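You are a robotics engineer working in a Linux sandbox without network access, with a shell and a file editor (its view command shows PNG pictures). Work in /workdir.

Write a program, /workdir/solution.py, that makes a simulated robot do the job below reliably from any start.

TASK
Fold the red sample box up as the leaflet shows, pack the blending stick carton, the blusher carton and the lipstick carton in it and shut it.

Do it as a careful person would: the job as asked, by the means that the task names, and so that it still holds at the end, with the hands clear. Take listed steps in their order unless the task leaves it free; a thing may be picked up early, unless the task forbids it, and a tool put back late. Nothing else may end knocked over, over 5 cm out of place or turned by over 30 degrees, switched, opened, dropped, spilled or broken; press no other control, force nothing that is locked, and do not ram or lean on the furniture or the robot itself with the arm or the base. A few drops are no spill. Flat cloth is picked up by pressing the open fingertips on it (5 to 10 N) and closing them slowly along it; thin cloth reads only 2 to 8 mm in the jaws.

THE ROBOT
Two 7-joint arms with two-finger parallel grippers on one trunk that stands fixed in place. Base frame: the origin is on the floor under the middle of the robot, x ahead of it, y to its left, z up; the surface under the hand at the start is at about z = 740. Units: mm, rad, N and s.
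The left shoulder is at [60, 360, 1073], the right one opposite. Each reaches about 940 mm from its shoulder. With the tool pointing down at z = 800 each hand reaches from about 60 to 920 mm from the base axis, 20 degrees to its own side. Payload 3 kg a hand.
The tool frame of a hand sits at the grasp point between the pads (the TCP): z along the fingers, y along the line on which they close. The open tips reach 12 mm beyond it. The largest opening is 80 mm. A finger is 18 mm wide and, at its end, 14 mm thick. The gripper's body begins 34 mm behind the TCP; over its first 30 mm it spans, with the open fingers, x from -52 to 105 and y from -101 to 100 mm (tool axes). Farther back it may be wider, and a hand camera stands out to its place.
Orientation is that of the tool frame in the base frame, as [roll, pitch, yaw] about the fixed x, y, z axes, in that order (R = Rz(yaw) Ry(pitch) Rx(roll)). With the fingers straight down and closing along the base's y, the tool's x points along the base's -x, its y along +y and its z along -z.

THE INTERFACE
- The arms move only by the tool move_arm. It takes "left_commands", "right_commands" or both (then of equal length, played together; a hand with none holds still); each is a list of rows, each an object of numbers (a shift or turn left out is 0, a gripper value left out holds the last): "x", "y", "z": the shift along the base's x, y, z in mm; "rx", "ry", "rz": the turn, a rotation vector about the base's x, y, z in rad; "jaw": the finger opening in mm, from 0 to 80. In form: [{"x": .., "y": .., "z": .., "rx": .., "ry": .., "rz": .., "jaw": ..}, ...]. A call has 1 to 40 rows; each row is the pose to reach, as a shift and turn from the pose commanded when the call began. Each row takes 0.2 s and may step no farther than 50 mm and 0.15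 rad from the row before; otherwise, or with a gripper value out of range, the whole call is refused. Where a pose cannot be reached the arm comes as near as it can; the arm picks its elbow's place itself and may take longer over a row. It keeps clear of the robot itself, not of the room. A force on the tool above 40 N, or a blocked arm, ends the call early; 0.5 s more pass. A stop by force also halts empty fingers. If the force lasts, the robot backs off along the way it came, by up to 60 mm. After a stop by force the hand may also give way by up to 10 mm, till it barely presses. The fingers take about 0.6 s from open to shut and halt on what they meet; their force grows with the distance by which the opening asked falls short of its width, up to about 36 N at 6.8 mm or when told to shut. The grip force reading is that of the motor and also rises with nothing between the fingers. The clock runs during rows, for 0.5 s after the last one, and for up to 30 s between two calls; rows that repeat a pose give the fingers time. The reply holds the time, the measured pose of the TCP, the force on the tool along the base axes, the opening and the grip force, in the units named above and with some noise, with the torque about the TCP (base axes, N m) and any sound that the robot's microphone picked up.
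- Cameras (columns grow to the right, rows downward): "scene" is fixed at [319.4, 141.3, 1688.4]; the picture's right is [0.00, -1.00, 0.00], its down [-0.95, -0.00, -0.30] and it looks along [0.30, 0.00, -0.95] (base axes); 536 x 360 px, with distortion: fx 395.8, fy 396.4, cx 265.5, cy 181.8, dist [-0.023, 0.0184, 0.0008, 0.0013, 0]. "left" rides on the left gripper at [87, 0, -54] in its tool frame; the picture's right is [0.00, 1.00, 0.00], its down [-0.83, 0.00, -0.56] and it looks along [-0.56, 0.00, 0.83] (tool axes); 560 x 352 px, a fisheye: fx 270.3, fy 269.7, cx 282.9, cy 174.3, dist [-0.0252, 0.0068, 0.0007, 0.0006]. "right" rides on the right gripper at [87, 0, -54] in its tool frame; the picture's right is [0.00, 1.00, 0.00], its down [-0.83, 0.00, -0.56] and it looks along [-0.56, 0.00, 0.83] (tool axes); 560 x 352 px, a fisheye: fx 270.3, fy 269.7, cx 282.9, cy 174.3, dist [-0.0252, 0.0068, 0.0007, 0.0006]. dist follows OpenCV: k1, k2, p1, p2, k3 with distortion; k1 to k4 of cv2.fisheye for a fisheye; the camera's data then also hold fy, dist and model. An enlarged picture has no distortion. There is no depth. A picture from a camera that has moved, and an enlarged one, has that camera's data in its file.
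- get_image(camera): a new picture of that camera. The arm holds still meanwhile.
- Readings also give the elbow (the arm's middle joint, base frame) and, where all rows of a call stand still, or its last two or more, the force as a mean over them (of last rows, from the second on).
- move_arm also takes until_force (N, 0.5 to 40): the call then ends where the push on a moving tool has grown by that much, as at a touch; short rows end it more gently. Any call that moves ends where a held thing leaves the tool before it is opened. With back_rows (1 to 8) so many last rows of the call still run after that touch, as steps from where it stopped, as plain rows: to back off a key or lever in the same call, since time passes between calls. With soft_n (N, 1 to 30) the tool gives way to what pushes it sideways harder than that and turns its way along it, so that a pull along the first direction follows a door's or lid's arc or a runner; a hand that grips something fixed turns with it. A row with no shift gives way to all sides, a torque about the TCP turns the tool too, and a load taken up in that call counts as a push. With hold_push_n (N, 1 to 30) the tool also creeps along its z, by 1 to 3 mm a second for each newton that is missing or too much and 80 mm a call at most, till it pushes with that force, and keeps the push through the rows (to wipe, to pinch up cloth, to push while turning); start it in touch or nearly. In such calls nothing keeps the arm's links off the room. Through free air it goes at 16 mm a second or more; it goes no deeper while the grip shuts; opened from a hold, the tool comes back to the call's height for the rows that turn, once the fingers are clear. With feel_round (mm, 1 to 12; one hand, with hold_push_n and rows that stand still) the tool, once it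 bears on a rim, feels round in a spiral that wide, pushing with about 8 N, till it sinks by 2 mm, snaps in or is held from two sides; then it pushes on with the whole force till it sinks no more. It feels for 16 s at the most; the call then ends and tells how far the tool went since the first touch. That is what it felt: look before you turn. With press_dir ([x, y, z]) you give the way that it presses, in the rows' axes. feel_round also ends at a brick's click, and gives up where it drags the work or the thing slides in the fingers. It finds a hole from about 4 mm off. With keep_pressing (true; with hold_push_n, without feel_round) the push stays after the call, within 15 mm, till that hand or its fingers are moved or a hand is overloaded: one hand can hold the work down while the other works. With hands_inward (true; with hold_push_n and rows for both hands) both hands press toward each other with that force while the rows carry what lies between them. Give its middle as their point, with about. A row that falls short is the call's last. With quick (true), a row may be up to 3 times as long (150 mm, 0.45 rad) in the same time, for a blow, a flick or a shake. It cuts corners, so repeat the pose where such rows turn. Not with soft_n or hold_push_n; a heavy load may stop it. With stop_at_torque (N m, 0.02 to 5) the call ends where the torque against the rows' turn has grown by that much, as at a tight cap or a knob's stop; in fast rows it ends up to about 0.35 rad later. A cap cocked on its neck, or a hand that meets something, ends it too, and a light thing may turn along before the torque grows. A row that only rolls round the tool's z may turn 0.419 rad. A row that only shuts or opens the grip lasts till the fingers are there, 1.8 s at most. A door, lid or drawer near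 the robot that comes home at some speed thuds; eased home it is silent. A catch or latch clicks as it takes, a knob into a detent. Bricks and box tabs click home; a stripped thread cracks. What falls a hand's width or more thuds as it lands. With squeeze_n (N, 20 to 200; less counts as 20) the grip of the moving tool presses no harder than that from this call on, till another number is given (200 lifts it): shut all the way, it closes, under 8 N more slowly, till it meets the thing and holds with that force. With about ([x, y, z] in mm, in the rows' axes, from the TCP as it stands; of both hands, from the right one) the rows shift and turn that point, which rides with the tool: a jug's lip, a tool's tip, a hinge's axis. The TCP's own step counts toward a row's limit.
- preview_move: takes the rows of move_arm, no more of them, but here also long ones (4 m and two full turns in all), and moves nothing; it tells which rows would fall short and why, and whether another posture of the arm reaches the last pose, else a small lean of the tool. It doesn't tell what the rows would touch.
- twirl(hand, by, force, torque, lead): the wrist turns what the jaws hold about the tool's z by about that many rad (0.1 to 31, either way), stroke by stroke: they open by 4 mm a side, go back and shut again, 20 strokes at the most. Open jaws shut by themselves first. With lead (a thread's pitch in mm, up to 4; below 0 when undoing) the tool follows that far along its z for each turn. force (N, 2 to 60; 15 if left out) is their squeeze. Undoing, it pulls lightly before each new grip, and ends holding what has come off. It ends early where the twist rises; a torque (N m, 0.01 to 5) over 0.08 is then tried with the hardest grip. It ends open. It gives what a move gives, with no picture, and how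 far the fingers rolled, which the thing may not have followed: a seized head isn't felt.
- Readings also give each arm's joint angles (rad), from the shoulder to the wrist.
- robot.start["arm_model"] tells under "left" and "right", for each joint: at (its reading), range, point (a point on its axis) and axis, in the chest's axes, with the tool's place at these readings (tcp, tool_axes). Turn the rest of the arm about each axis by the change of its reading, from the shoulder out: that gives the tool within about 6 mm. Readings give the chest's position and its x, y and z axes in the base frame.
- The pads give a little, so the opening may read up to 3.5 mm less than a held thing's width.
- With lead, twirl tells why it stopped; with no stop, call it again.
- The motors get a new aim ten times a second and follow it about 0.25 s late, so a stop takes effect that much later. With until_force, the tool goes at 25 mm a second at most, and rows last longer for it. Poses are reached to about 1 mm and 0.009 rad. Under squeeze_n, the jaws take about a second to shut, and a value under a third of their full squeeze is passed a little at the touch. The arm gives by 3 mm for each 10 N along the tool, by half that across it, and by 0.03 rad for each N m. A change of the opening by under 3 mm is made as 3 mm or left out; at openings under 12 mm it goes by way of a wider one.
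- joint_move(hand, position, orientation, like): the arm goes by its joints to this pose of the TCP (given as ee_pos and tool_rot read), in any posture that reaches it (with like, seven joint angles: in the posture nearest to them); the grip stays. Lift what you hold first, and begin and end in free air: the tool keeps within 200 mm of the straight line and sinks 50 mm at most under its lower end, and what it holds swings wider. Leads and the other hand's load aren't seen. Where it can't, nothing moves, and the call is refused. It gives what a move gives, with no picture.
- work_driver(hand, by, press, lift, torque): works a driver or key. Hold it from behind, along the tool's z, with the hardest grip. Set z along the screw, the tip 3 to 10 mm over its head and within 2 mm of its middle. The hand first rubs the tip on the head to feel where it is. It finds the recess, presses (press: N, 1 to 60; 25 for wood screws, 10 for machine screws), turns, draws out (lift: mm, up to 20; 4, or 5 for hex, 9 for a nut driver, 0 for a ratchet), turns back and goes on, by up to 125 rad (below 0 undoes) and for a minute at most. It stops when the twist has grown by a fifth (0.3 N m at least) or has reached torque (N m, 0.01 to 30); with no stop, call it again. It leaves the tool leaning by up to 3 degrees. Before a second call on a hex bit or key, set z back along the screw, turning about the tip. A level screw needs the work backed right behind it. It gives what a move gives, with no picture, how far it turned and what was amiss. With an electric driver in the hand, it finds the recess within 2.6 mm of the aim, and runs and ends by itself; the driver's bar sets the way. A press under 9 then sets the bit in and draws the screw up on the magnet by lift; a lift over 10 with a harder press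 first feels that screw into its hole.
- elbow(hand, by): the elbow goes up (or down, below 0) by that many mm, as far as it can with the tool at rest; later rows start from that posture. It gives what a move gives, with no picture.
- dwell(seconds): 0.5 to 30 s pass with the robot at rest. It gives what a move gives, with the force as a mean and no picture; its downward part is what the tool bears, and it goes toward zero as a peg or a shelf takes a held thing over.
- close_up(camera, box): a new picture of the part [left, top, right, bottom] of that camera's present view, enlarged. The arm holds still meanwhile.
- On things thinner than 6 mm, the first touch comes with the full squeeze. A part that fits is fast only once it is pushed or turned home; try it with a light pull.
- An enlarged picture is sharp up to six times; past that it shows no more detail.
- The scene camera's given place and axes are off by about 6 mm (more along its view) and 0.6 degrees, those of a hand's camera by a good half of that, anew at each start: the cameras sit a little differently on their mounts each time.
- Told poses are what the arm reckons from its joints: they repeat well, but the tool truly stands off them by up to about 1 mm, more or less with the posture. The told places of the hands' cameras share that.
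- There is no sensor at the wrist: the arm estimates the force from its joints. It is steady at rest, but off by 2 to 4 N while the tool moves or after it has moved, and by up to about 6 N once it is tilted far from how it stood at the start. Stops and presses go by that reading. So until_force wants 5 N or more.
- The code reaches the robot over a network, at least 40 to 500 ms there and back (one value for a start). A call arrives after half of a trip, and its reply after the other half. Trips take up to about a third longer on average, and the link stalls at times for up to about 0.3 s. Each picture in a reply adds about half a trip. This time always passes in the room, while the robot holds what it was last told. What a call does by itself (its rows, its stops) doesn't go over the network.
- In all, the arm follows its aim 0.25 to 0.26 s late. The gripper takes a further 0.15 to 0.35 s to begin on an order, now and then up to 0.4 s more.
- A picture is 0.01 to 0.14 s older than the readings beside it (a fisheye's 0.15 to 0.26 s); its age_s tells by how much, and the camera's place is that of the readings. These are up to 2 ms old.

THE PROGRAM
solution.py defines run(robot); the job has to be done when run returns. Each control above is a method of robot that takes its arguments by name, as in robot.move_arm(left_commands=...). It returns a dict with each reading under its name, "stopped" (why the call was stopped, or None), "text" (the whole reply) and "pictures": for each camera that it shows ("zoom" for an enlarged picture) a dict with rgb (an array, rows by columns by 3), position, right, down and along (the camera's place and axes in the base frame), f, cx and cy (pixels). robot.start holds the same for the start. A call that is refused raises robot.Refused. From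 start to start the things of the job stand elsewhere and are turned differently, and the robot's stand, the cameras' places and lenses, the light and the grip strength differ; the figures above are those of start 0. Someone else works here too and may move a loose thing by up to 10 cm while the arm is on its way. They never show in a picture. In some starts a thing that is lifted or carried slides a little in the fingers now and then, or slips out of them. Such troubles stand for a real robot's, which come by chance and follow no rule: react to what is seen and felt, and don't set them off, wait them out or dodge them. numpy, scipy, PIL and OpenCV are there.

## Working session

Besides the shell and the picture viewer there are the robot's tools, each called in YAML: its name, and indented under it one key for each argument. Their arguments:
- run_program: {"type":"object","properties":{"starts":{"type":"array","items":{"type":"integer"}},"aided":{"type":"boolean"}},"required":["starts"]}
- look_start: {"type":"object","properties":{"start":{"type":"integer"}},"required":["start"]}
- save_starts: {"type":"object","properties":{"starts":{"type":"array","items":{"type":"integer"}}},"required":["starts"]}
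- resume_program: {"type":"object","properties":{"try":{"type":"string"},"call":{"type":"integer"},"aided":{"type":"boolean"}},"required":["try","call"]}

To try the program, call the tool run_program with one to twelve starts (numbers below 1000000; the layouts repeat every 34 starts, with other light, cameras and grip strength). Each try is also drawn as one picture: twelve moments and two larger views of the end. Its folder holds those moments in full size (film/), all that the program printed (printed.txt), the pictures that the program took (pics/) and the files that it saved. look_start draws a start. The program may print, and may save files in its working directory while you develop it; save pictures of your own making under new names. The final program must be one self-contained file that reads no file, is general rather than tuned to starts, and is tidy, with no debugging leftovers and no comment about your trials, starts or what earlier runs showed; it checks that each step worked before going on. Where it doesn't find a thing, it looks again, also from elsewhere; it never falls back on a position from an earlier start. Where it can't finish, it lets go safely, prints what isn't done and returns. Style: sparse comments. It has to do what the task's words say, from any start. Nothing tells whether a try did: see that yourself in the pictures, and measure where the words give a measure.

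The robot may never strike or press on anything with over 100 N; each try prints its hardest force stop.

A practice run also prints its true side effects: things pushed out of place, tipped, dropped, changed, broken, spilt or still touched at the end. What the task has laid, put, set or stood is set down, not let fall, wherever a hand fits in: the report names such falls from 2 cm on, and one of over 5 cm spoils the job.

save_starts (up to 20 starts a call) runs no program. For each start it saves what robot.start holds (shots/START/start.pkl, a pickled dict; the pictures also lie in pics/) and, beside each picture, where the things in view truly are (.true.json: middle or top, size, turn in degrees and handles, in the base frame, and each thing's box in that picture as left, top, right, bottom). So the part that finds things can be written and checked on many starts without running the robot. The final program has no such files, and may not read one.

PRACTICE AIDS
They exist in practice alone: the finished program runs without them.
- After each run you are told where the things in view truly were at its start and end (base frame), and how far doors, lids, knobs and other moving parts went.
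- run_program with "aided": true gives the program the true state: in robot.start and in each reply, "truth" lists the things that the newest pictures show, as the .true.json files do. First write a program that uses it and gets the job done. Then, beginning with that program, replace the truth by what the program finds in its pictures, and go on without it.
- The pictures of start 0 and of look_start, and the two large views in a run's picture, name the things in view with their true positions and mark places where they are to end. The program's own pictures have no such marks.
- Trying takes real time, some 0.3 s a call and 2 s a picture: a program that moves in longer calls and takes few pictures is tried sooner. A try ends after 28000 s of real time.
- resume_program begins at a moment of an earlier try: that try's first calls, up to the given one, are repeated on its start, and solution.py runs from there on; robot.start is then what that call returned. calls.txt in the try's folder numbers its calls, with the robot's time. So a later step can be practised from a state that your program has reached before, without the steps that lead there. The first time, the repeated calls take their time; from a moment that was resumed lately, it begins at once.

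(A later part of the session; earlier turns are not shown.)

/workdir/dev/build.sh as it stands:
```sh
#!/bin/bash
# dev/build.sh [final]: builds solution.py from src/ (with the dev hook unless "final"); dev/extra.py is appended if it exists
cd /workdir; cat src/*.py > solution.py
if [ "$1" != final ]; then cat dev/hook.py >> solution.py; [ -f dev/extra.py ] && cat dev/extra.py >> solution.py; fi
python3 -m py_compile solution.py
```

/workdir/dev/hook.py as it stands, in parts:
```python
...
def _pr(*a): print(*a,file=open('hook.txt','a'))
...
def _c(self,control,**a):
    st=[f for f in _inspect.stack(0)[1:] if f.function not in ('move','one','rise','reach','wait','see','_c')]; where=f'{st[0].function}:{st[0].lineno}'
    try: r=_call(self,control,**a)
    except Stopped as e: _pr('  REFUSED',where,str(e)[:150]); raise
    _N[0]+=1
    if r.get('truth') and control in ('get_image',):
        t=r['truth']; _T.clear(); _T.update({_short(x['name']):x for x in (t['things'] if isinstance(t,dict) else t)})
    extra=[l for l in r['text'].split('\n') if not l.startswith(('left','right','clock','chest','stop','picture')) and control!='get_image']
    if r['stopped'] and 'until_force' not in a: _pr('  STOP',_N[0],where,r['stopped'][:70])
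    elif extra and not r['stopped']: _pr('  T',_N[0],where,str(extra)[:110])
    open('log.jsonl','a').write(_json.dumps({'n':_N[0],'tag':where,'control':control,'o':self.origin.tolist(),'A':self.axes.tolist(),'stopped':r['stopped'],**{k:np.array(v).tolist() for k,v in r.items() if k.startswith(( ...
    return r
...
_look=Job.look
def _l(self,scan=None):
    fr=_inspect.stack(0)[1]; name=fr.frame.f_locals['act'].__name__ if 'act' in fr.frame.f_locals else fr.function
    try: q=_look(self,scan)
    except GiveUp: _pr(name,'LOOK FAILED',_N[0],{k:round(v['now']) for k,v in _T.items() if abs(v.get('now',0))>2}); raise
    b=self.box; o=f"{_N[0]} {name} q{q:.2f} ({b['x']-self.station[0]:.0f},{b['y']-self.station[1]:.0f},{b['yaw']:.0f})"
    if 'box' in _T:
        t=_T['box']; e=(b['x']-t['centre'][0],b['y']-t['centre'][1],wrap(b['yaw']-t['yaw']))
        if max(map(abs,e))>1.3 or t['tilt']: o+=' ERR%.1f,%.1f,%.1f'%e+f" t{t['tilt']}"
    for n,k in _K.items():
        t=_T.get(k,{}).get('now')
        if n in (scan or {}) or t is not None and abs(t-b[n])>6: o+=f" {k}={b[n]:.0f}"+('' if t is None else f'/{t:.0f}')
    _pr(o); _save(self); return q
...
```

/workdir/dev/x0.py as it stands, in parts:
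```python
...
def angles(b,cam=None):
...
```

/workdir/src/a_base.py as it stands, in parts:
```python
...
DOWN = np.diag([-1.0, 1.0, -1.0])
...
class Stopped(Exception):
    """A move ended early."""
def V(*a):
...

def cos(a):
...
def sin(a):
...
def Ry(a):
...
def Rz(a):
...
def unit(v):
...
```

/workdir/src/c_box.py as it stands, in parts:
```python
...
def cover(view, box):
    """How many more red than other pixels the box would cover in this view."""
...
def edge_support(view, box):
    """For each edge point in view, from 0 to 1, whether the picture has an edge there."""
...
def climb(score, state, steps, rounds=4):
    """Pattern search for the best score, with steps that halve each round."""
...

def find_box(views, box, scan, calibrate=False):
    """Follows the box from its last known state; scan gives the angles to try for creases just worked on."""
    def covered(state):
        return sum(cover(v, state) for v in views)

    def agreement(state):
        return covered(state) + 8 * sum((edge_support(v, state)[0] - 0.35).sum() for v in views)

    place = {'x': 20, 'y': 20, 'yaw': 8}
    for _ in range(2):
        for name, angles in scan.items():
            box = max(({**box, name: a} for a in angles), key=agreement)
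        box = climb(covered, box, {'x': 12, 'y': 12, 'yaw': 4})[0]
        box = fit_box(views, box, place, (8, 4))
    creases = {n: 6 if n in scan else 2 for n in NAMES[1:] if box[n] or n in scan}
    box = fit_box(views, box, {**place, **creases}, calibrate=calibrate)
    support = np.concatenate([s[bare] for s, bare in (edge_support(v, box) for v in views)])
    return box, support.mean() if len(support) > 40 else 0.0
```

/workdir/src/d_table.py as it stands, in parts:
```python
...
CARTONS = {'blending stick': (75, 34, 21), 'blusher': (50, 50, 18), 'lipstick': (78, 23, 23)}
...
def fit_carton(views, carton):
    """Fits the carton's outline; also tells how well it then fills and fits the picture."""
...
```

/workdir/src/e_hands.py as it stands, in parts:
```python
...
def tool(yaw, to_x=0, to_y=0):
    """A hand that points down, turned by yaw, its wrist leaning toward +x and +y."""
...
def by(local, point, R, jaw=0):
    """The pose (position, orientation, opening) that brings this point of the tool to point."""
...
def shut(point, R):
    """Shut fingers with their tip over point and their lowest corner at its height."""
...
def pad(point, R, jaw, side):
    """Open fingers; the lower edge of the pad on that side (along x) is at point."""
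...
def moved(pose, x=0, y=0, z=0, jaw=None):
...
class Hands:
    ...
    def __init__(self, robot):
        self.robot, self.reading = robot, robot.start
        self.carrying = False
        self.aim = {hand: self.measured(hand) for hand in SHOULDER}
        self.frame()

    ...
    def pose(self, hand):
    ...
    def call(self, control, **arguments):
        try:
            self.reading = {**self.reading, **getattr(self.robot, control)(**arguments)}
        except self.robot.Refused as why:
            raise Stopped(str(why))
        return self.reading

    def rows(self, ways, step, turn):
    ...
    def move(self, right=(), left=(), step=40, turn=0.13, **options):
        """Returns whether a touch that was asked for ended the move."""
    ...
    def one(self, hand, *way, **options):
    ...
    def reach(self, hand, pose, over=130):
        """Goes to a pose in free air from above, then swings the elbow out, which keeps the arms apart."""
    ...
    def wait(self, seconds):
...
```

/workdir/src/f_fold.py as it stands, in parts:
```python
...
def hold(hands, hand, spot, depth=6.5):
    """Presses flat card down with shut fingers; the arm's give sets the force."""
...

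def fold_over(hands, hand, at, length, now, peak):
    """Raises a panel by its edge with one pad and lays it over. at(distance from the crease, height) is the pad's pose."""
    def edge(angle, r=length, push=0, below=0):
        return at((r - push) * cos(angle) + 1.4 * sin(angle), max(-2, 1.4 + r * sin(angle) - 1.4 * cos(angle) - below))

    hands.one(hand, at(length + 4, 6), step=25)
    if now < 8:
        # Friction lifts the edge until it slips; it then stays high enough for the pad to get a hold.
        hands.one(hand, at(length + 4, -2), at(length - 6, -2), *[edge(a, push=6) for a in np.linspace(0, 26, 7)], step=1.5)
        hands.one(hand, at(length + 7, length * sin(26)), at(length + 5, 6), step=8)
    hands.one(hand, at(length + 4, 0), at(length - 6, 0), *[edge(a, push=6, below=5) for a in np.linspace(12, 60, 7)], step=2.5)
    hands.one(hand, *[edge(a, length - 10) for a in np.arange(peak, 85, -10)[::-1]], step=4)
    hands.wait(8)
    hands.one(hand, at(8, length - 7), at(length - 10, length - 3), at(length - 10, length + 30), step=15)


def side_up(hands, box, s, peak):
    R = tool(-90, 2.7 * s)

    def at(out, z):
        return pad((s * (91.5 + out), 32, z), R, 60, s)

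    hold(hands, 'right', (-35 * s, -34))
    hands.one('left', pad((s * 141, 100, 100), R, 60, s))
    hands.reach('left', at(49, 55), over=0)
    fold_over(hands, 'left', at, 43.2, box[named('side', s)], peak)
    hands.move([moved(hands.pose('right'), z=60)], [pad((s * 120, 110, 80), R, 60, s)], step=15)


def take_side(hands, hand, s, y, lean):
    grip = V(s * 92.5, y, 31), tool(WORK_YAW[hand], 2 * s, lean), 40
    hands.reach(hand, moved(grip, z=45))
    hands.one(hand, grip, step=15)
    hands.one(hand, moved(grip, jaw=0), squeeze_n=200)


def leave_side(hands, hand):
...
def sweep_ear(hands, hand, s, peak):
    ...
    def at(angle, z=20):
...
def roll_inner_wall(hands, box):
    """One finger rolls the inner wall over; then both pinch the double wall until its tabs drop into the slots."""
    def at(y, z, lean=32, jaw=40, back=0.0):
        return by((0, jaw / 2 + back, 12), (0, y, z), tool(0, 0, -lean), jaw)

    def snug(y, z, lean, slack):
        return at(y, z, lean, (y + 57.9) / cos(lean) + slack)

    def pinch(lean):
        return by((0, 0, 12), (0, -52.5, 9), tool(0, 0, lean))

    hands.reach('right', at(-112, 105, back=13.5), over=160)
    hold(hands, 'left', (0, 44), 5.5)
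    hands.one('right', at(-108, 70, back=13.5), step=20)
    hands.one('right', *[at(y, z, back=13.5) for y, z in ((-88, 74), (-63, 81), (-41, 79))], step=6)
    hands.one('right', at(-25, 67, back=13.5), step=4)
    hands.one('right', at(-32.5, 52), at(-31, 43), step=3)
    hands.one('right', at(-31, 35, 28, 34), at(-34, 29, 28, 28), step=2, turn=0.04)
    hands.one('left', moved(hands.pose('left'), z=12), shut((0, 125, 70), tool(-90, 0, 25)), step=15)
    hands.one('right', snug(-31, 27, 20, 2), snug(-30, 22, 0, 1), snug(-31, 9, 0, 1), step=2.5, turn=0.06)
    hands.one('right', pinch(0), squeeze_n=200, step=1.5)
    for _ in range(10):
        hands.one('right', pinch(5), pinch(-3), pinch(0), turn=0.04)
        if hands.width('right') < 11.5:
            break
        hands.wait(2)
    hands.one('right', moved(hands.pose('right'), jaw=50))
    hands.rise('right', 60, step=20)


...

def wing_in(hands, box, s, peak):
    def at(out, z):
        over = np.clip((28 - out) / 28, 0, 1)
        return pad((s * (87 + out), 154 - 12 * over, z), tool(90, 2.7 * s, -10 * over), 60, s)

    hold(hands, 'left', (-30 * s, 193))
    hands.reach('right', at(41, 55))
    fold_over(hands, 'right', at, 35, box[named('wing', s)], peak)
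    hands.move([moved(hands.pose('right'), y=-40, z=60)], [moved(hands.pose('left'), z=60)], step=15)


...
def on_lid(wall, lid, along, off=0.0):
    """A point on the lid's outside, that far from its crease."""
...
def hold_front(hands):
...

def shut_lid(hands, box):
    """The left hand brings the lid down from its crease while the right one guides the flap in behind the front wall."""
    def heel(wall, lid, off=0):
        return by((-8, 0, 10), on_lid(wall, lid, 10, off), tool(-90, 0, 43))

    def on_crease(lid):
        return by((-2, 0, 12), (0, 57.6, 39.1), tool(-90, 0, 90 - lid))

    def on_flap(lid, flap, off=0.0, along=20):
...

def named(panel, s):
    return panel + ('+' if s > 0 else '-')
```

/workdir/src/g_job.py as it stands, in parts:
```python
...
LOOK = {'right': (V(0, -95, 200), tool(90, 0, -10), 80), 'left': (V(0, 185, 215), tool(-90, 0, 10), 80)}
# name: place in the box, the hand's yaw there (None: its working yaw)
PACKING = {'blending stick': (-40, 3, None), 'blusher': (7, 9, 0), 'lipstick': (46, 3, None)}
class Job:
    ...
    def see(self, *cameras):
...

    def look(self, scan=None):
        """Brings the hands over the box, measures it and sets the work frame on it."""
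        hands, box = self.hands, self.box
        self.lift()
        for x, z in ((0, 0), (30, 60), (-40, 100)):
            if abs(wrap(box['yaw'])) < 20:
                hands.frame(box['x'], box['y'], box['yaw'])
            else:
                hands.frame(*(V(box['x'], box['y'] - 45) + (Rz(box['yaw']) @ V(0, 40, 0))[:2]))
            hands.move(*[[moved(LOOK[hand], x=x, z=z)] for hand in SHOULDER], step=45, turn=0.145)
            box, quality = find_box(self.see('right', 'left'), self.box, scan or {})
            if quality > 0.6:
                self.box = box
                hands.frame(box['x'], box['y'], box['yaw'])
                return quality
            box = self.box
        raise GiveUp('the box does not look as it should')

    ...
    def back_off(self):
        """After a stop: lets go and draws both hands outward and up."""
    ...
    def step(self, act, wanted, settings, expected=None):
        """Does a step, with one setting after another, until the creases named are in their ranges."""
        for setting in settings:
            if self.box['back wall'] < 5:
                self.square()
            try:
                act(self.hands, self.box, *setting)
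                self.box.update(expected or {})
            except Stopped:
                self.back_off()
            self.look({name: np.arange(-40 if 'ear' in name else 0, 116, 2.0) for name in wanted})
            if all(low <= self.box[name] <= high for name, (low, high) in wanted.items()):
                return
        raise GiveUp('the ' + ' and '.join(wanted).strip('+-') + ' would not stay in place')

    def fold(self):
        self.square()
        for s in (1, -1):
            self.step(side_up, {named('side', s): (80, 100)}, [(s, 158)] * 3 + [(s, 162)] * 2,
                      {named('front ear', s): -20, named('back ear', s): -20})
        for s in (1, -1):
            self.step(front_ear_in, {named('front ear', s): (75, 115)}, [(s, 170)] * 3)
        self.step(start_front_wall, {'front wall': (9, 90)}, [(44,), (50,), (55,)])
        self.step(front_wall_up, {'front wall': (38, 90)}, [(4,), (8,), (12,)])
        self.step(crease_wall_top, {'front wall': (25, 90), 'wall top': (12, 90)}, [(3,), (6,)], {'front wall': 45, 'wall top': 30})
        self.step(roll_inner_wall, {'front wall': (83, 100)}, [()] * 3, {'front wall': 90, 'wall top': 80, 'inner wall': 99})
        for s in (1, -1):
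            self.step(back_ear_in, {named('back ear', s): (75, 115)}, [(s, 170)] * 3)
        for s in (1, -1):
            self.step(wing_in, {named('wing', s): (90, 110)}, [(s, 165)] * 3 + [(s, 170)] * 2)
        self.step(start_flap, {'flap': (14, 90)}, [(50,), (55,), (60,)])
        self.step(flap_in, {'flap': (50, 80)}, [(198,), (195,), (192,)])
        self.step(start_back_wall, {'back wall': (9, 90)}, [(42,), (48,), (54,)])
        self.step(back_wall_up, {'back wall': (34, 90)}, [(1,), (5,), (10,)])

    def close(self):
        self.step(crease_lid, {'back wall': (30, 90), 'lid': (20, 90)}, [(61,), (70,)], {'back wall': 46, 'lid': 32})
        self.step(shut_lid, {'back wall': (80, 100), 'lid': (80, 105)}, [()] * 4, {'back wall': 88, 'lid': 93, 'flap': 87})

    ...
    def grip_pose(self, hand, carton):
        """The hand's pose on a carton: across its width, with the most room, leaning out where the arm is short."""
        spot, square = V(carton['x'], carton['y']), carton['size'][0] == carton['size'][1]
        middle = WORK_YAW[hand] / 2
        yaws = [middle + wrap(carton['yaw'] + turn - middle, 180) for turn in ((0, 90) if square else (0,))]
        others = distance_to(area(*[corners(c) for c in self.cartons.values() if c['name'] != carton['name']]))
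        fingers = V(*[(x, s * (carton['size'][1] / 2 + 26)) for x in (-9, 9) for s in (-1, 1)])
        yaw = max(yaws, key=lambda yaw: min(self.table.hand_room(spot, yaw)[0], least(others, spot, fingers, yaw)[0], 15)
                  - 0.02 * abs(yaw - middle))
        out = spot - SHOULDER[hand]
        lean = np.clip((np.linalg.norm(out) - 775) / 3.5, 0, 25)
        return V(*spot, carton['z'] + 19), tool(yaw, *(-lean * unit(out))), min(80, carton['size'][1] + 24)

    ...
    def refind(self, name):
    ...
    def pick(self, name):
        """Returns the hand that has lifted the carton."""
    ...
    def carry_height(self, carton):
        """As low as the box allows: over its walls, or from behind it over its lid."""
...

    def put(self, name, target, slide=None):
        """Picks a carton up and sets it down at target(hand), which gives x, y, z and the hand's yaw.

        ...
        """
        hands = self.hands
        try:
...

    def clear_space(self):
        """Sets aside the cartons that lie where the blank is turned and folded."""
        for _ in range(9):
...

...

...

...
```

```bash
cd /workdir && python3 - <<'EOF'
p='src/f_fold.py'; s=open(p).read()
old=s[s.index("def fold_over("):s.index("def side_up(")]
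new='''def fold_over(hands, hand, at, length, now, peak):
    """Raises a panel by its edge with one pad and lays it over. at(distance from the crease, height) is the pad's pose."""
    push = 6

    def edge(angle, r, below=0):
        return at(r * cos(angle) + 1.4 * sin(angle), max(-2, 1.4 + r * sin(angle) - 1.4 * cos(angle) - below))

    def lift(angles, floor, below):
        """Returns whether the edge is still on the pad. The give of the jaws tells how hard the pad presses."""
        nonlocal push
        hands.one(hand, at(length + 7, hands.pose(hand)[0][2] - 12), at(length + 6, 6), step=15)
        free = hands.width(hand)
        hands.one(hand, at(length + 4, floor), at(length - push, floor), step=2)
        for angle in angles:
            hands.one(hand, edge(angle, length - push, below), step=1.5)
            give = hands.width(hand) - free
            if give < 0.3 and angle > angles[0]:
                return False
            push = min(push + np.clip(2.3 * (1.1 - give), -1, 2), 12)
        return True

    # The first lift slips off early, but leaves the edge high enough for the pad to get a hold.
    for attempt in range(4 if now < 25 else 0):
        if now < 8 or attempt:
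            lift((3, 7, 12, 17, 22, 26), -2, 0)
        if lift((12, 22, 34), 0, 5):
            break
    else:
        hands.one(hand, at(length + 7, 25), at(length + 4, 3), step=15)
    hands.one(hand, edge(47, length - push, 5), edge(60, length - push, 5), step=2.5)
    hands.one(hand, *[edge(a, length - 10) for a in np.arange(peak, 85, -10)[::-1]], step=4)
    hands.wait(8)
    hands.one(hand, at(8, length - 7), at(length - 10, length - 3), at(length - 10, length + 30), step=15)


'''
s=s.replace(old,new)
old=s[s.index("    hands.one('right', pinch(0), squeeze_n=200, step=1.5)"):s.index("def wing_in(")]
new='''    clicks = hands.clicks
    for _ in range(4):
        hands.one('right', pinch(0), squeeze_n=200, step=1.5)
        for _ in range(12):
            hands.one('right', pinch(5), pinch(-3), pinch(0), turn=0.04)
            if hands.width('right') < 11.5:
                # Pressing down drags the inner wall along, which seats the tabs.
                hands.one('right', moved(pinch(0), z=-4), step=1.5)
            hands.wait(3)
            if hands.clicks >= clicks + 2:
                break
        hands.one('right', moved(pinch(0), jaw=50))
        hands.rise('right', 60, step=20)
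        if hands.clicks < clicks + 2:
            press_front_wall(hands)
            hands.rise('right', 40)
        if hands.clicks >= clicks + 2:
            return
        hands.one('right', moved(pinch(0), z=70, jaw=40))
        hands.one('right', moved(pinch(0), jaw=40), step=10)


def press_front_wall(hands):
    R = tool(90, 0, -20)
    hands.reach('right', shut((0, -50, 80), R))
    hands.one('right', shut((0, -47, 52), R), step=15)
    hands.one('right', shut((0, -47, 39.5), R), step=2.5)


def back_ear_in(hands, box, s, peak):
    press_front_wall(hands)
    sweep_ear(hands, 'left', s, peak)
    hands.rise('right', 40)


'''
s=s.replace(old,new)
old=s[s.index("def shut_lid("):s.index("def named(")]
new='''def on_heel(wall, lid, off=0):
    return by((-8, 0, 10), on_lid(wall, lid, 15, off), tool(-90, 0, 43))


def on_crease(lid):
    """The fingertip lies flat on the lid just ahead of its crease, and presses the box on the table."""
    return by((4, 0, 12), (0, 57.6, 38.6), tool(-90, 0, 90 - lid))


def tuck_flap(hands):
    """The left hand brings the lid down and holds it, while the right one guides the flap in behind the front wall."""
    def on_flap(lid, flap, off=0.0, along=20):
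        a, n = lid + flap, 2.2 + off
        point = 0, 56.5 - 103.2 * sin(lid) - along * sin(a) + n * cos(a), 44.6 + 103.2 * cos(lid) + along * cos(a) + n * sin(a)
        return by((-7.5, 0, 10.5), point, tool(90, 0, -8))

    hold_front(hands)
    hands.reach('left', moved(on_heel(45, 36, 12), y=45, z=30), over=210)
    hands.one('left', on_heel(45, 36, 12), step=20)
    hands.one('left', on_heel(50, 37), on_heel(70, 37), on_heel(90, 40), step=4)
    hands.one('left', on_crease(48), step=2)
    hands.one('right', shut((0, -68, 55), tool(90, 0, -40)), shut((0, -120, 85), tool(90, 0, -25)), step=10)
    hands.one('right', on_flap(45, 60, 15, 70), on_flap(36, 60, 5), step=20)
    hands.one('right', on_flap(45, 60), on_flap(56, 62), step=4)
    steps = (58, 75, -0.5), (61, 90, -1), (65, 105, -1.5), (71, 106, -1.5), (77, 103, -1.5)
    hands.move([on_flap(*s) for s in steps], [on_crease(s[0]) for s in steps], step=2.5)
    off = moved(hands.pose('right'), y=-20)
    hands.one('right', off, moved(off, y=-20, z=40), step=5)


def press_lid(hands):
    hands.one('right', shut((0, -27, 100), tool(90, 0, -15)), step=25)
    hands.one('right', shut((0, -32, 42), tool(90, 0, -15)), step=3)
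    hands.wait(5)
    hands.rise('right', 40, step=4)
    hands.rise('left', 40, step=4)


def let_lid_up(hands):
    hands.one('left', on_crease(48), on_heel(85, 40), on_heel(60, 37), on_heel(40, 36, 12), step=4)
    hands.one('left', moved(hands.pose('left'), y=45, z=30), step=15)


'''
s=s.replace(old,new)
open(p,'w').write(s)

p='src/e_hands.py'; s=open(p).read()
s=s.replace("""        self.carrying = False
        self.aim""","""        self.carrying, self.clicks = False, 0
        self.aim""")
s=s.replace("""            raise Stopped(str(why))
""","""            raise Stopped(str(why))
        self.clicks += sum(line.count('click') for line in self.reading['text'].splitlines() if line.startswith('heard'))
""")
open(p,'w').write(s)

p='src/g_job.py'; s=open(p).read()
s=s.replace("def look(self, scan=None):","def look(self, scan=None, expected=None):")
s=s.replace("""            box, quality = find_box(self.see('right', 'left'), self.box, scan or {})
""","""            views = self.see('right', 'left')
            guesses = [{**self.box, **expected}, self.box] if expected else [self.box]
            box, quality = max((find_box(views, guess, scan or {}) for guess in guesses), key=lambda fit: fit[1])
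""")
s=s.replace("""                act(self.hands, self.box, *setting)
                self.box.update(expected or {})
""","""                act(self.hands, self.box, *setting)
""")
s=s.replace("116, 2.0) for name in wanted})","116, 2.0) for name in wanted}, expected)")
s=s.replace("[(s, 158)] * 3 + [(s, 162)] * 2","[(s, 158)] * 3 + [(s, 162)] * 2").replace("{named('front ear', s): -20, named('back ear', s): -20}","{named('front ear', s): -12, named('back ear', s): -12}")
s=s.replace("""    def close(self):
""","""    def shut_lid(self, hands, box):
        tuck_flap(hands)
        hands.one('right', LOOK['right'])
        views = self.see('right')
        guesses = [{**box, 'back wall': 90, 'lid': lid, 'flap': 99 if lid > 68 else box['flap']} for lid in range(40, 95, 3)]
        if max(guesses, key=lambda guess: agreement(views, guess))['lid'] > 68:
            press_lid(hands)
        else:
            let_lid_up(hands)

    def close(self):
""").replace("self.step(shut_lid,","self.step(self.shut_lid,")
old=s[s.index("    def put(self, name"):s.index("    def clear_space(")]
new='''    def lower(self, hand, pose, clear, width):
        """Carries the held carton to that pose; returns whether it came down on the ground there."""
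        hands = self.hands
        hands.one(hand, moved(hands.pose(hand), z=clear + GRIP_HEIGHT - hands.pose(hand)[0][2]), step=15)
        rise = clear + GRIP_HEIGHT - pose[0][2]
        hands.one(hand, moved(pose, z=rise, jaw=0), moved(pose, z=min(rise, 55), jaw=0), step=25)
        if hands.width(hand) < width - 7:
            raise Stopped('the carton slipped out')
        hands.one(hand, moved(pose, z=-1, jaw=0), until_force=6, step=5)
        return hands.pose(hand)[0][2] < pose[0][2] + 14

    def put(self, name, target, slide=None):
        """Picks a carton up and sets it down at target(hand), which gives x, y, z and the hand's yaw.

        Returns whether it then lies there. slide is a last shift along the ground.
        """
        hands, width = self.hands, CARTONS[name][1]
        try:
            hand, grip = self.pick(name)
            x, y, z, yaw = target(hand)
            clear = self.carry_height(self.cartons[name])
            pitch = np.degrees(np.arcsin(np.cross((0, 0, -1), grip[1][:, 2]) @ unit(grip[1][:, 1] * (1, 1, 0))))
            landed = self.lower(hand, (V(x, y, z + GRIP_HEIGHT), Rz(yaw) @ Ry(pitch) @ DOWN, 0), clear, width)
            if not landed:
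                self.lower(hand, grip, clear, width)
            elif slide is not None:
                ground = hands.pose(hand)
                hands.one(hand, moved(ground, z=2.5), moved(ground, *slide, 2.5), step=4)
                hands.one(hand, moved(ground, *slide), until_force=6, step=2)
                x, y = x + slide[0], y + slide[1]
            if landed:
                self.cartons[name].update(x=x, y=y, z=z, yaw=yaw)
            hands.carrying = False
            hands.one(hand, moved(hands.pose(hand), jaw=width + 5))
            hands.one(hand, moved(hands.pose(hand), z=45), step=10)
            hands.one(hand, moved(hands.pose(hand), z=50, jaw=80))
        except Stopped:
            self.back_off()
            self.refind(name)
            return False
        seen, quality = fit_carton(self.see(hand), self.cartons[name])
        if quality < 0.45:
            self.refind(name)
            return False
        self.cartons[name] = seen
        return landed

'''
s=s.replace(old,new)
s=s.replace("carton['z'] + 19)","carton['z'] + GRIP_HEIGHT)")
s=s.replace("# name: place in the box","GRIP_HEIGHT = 19\n# name: place in the box")
open(p,'w').write(s)

p='src/c_box.py'; s=open(p).read()
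s=s.replace('''def find_box(views, box, scan, calibrate=False):''','''def agreement(views, box):
    return sum(cover(v, box) + 8 * (edge_support(v, box)[0] - 0.35).sum() for v in views)


def find_box(views, box, scan, calibrate=False):''')
s=s.replace('''    def covered(state):
        return sum(cover(v, state) for v in views)

    def agreement(state):
        return covered(state) + 8 * sum((edge_support(v, state)[0] - 0.35).sum() for v in views)

''','')
s=s.replace("key=agreement)","key=lambda state: agreement(views, state))").replace("climb(covered, box,","climb(lambda state: sum(cover(v, state) for v in views), box,")
open(p,'w').write(s)

p='dev/hook.py'; s=open(p).read()
s=s.replace("def _l(self,scan=None):","def _l(self,scan=None,expected=None):").replace("q=_look(self,scan)","q=_look(self,scan,expected)")
s=s.replace("if max(map(abs,e))>1.3","if max(map(abs,e))>2")
s=s.replace("if r['stopped'] and 'until_force' not in a:","if r['stopped'] and 'until_force' not in a and not ('left the tool' in r['stopped'] and not self.carrying):")
s+='''
_let=let_lid_up
def let_lid_up(h): _pr(_N[0],'LID NOT TUCKED'); _let(h)
'''
open(p,'w').write(s)
EOF
dev/build.sh; grep -n "heard" runs/053_start0/hook.txt; cat > dev/sum.py <<'EOF'
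#!/usr/bin/env python3
# dev/sum.py PREFIX: one line a try: repeated steps, oddities, spontaneous moves of things
import sys,glob,json,re,numpy as np,collections
for d in sorted(glob.glob(f'runs/{sys.argv[1]}_*'),key=lambda d:int(d.split('start')[1])):
    L=open(d+'/hook.txt').read().split('\n'); steps=collections.Counter(l.split()[1] for l in L if re.match(r'\d+ \w+ q',l))
    norm={'side_up':2,'front_ear_in':2,'back_ear_in':2,'wing_in':2,'pack':3}
    odd=[f'{k}x{v}' for k,v in steps.items() if v>norm.get(k,1)]
    odd+=[l.strip()[:70] for l in L if re.search('STOP|REFUSED|FAILED|refind|False|TUCKED|ERR|MOVED|q0.[0-7]',l)][:8]
    odd+=['click@'+l.split()[2].split(':')[0][:5]+str(l.count('click')) for l in L if 'click' in l]
    odd+=[l.strip()[:70] for l in L if l.startswith('  T') and 'click' not in l][:3]
    print(d[5:],'|',L[-2][:70] if len(L)>1 else '','|',' ; '.join(odd))
EOF
chmod +x dev/sum.py
```

```text
18:  T 296 back_ear_in:810 ['heard: click, click']
```

```bash
cd /workdir && python3 - <<'EOF'
p='dev/hook.py'; s=open(p).read()
s=s.replace("    extra=[l for","""    t=r.get('truth') or []
    for x in (t['things'] if isinstance(t,dict) else t):
        if x['name'].endswith('carton') or x['name']=='red sample box':
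            c=V(*x['centre']); o=_P.get(x['name'],c); _P[x['name']]=c
            if np.linalg.norm(c-o)>22 and st[0].function not in ('square','lower','put','tip_over') and not (x['name'].endswith('carton') and x['name'].startswith('blend') and abs(c[2]-753)<2): _pr('  MOVED',_N[0],where,x['name'][:7],o.astype(int).tolist(),(c-o).astype(int).tolist())
    extra=[l for""").replace("_T={};","_T={}; _P={};")
open(p,'w').write(s)
EOF
dev/build.sh
```

```text
(no output)
```

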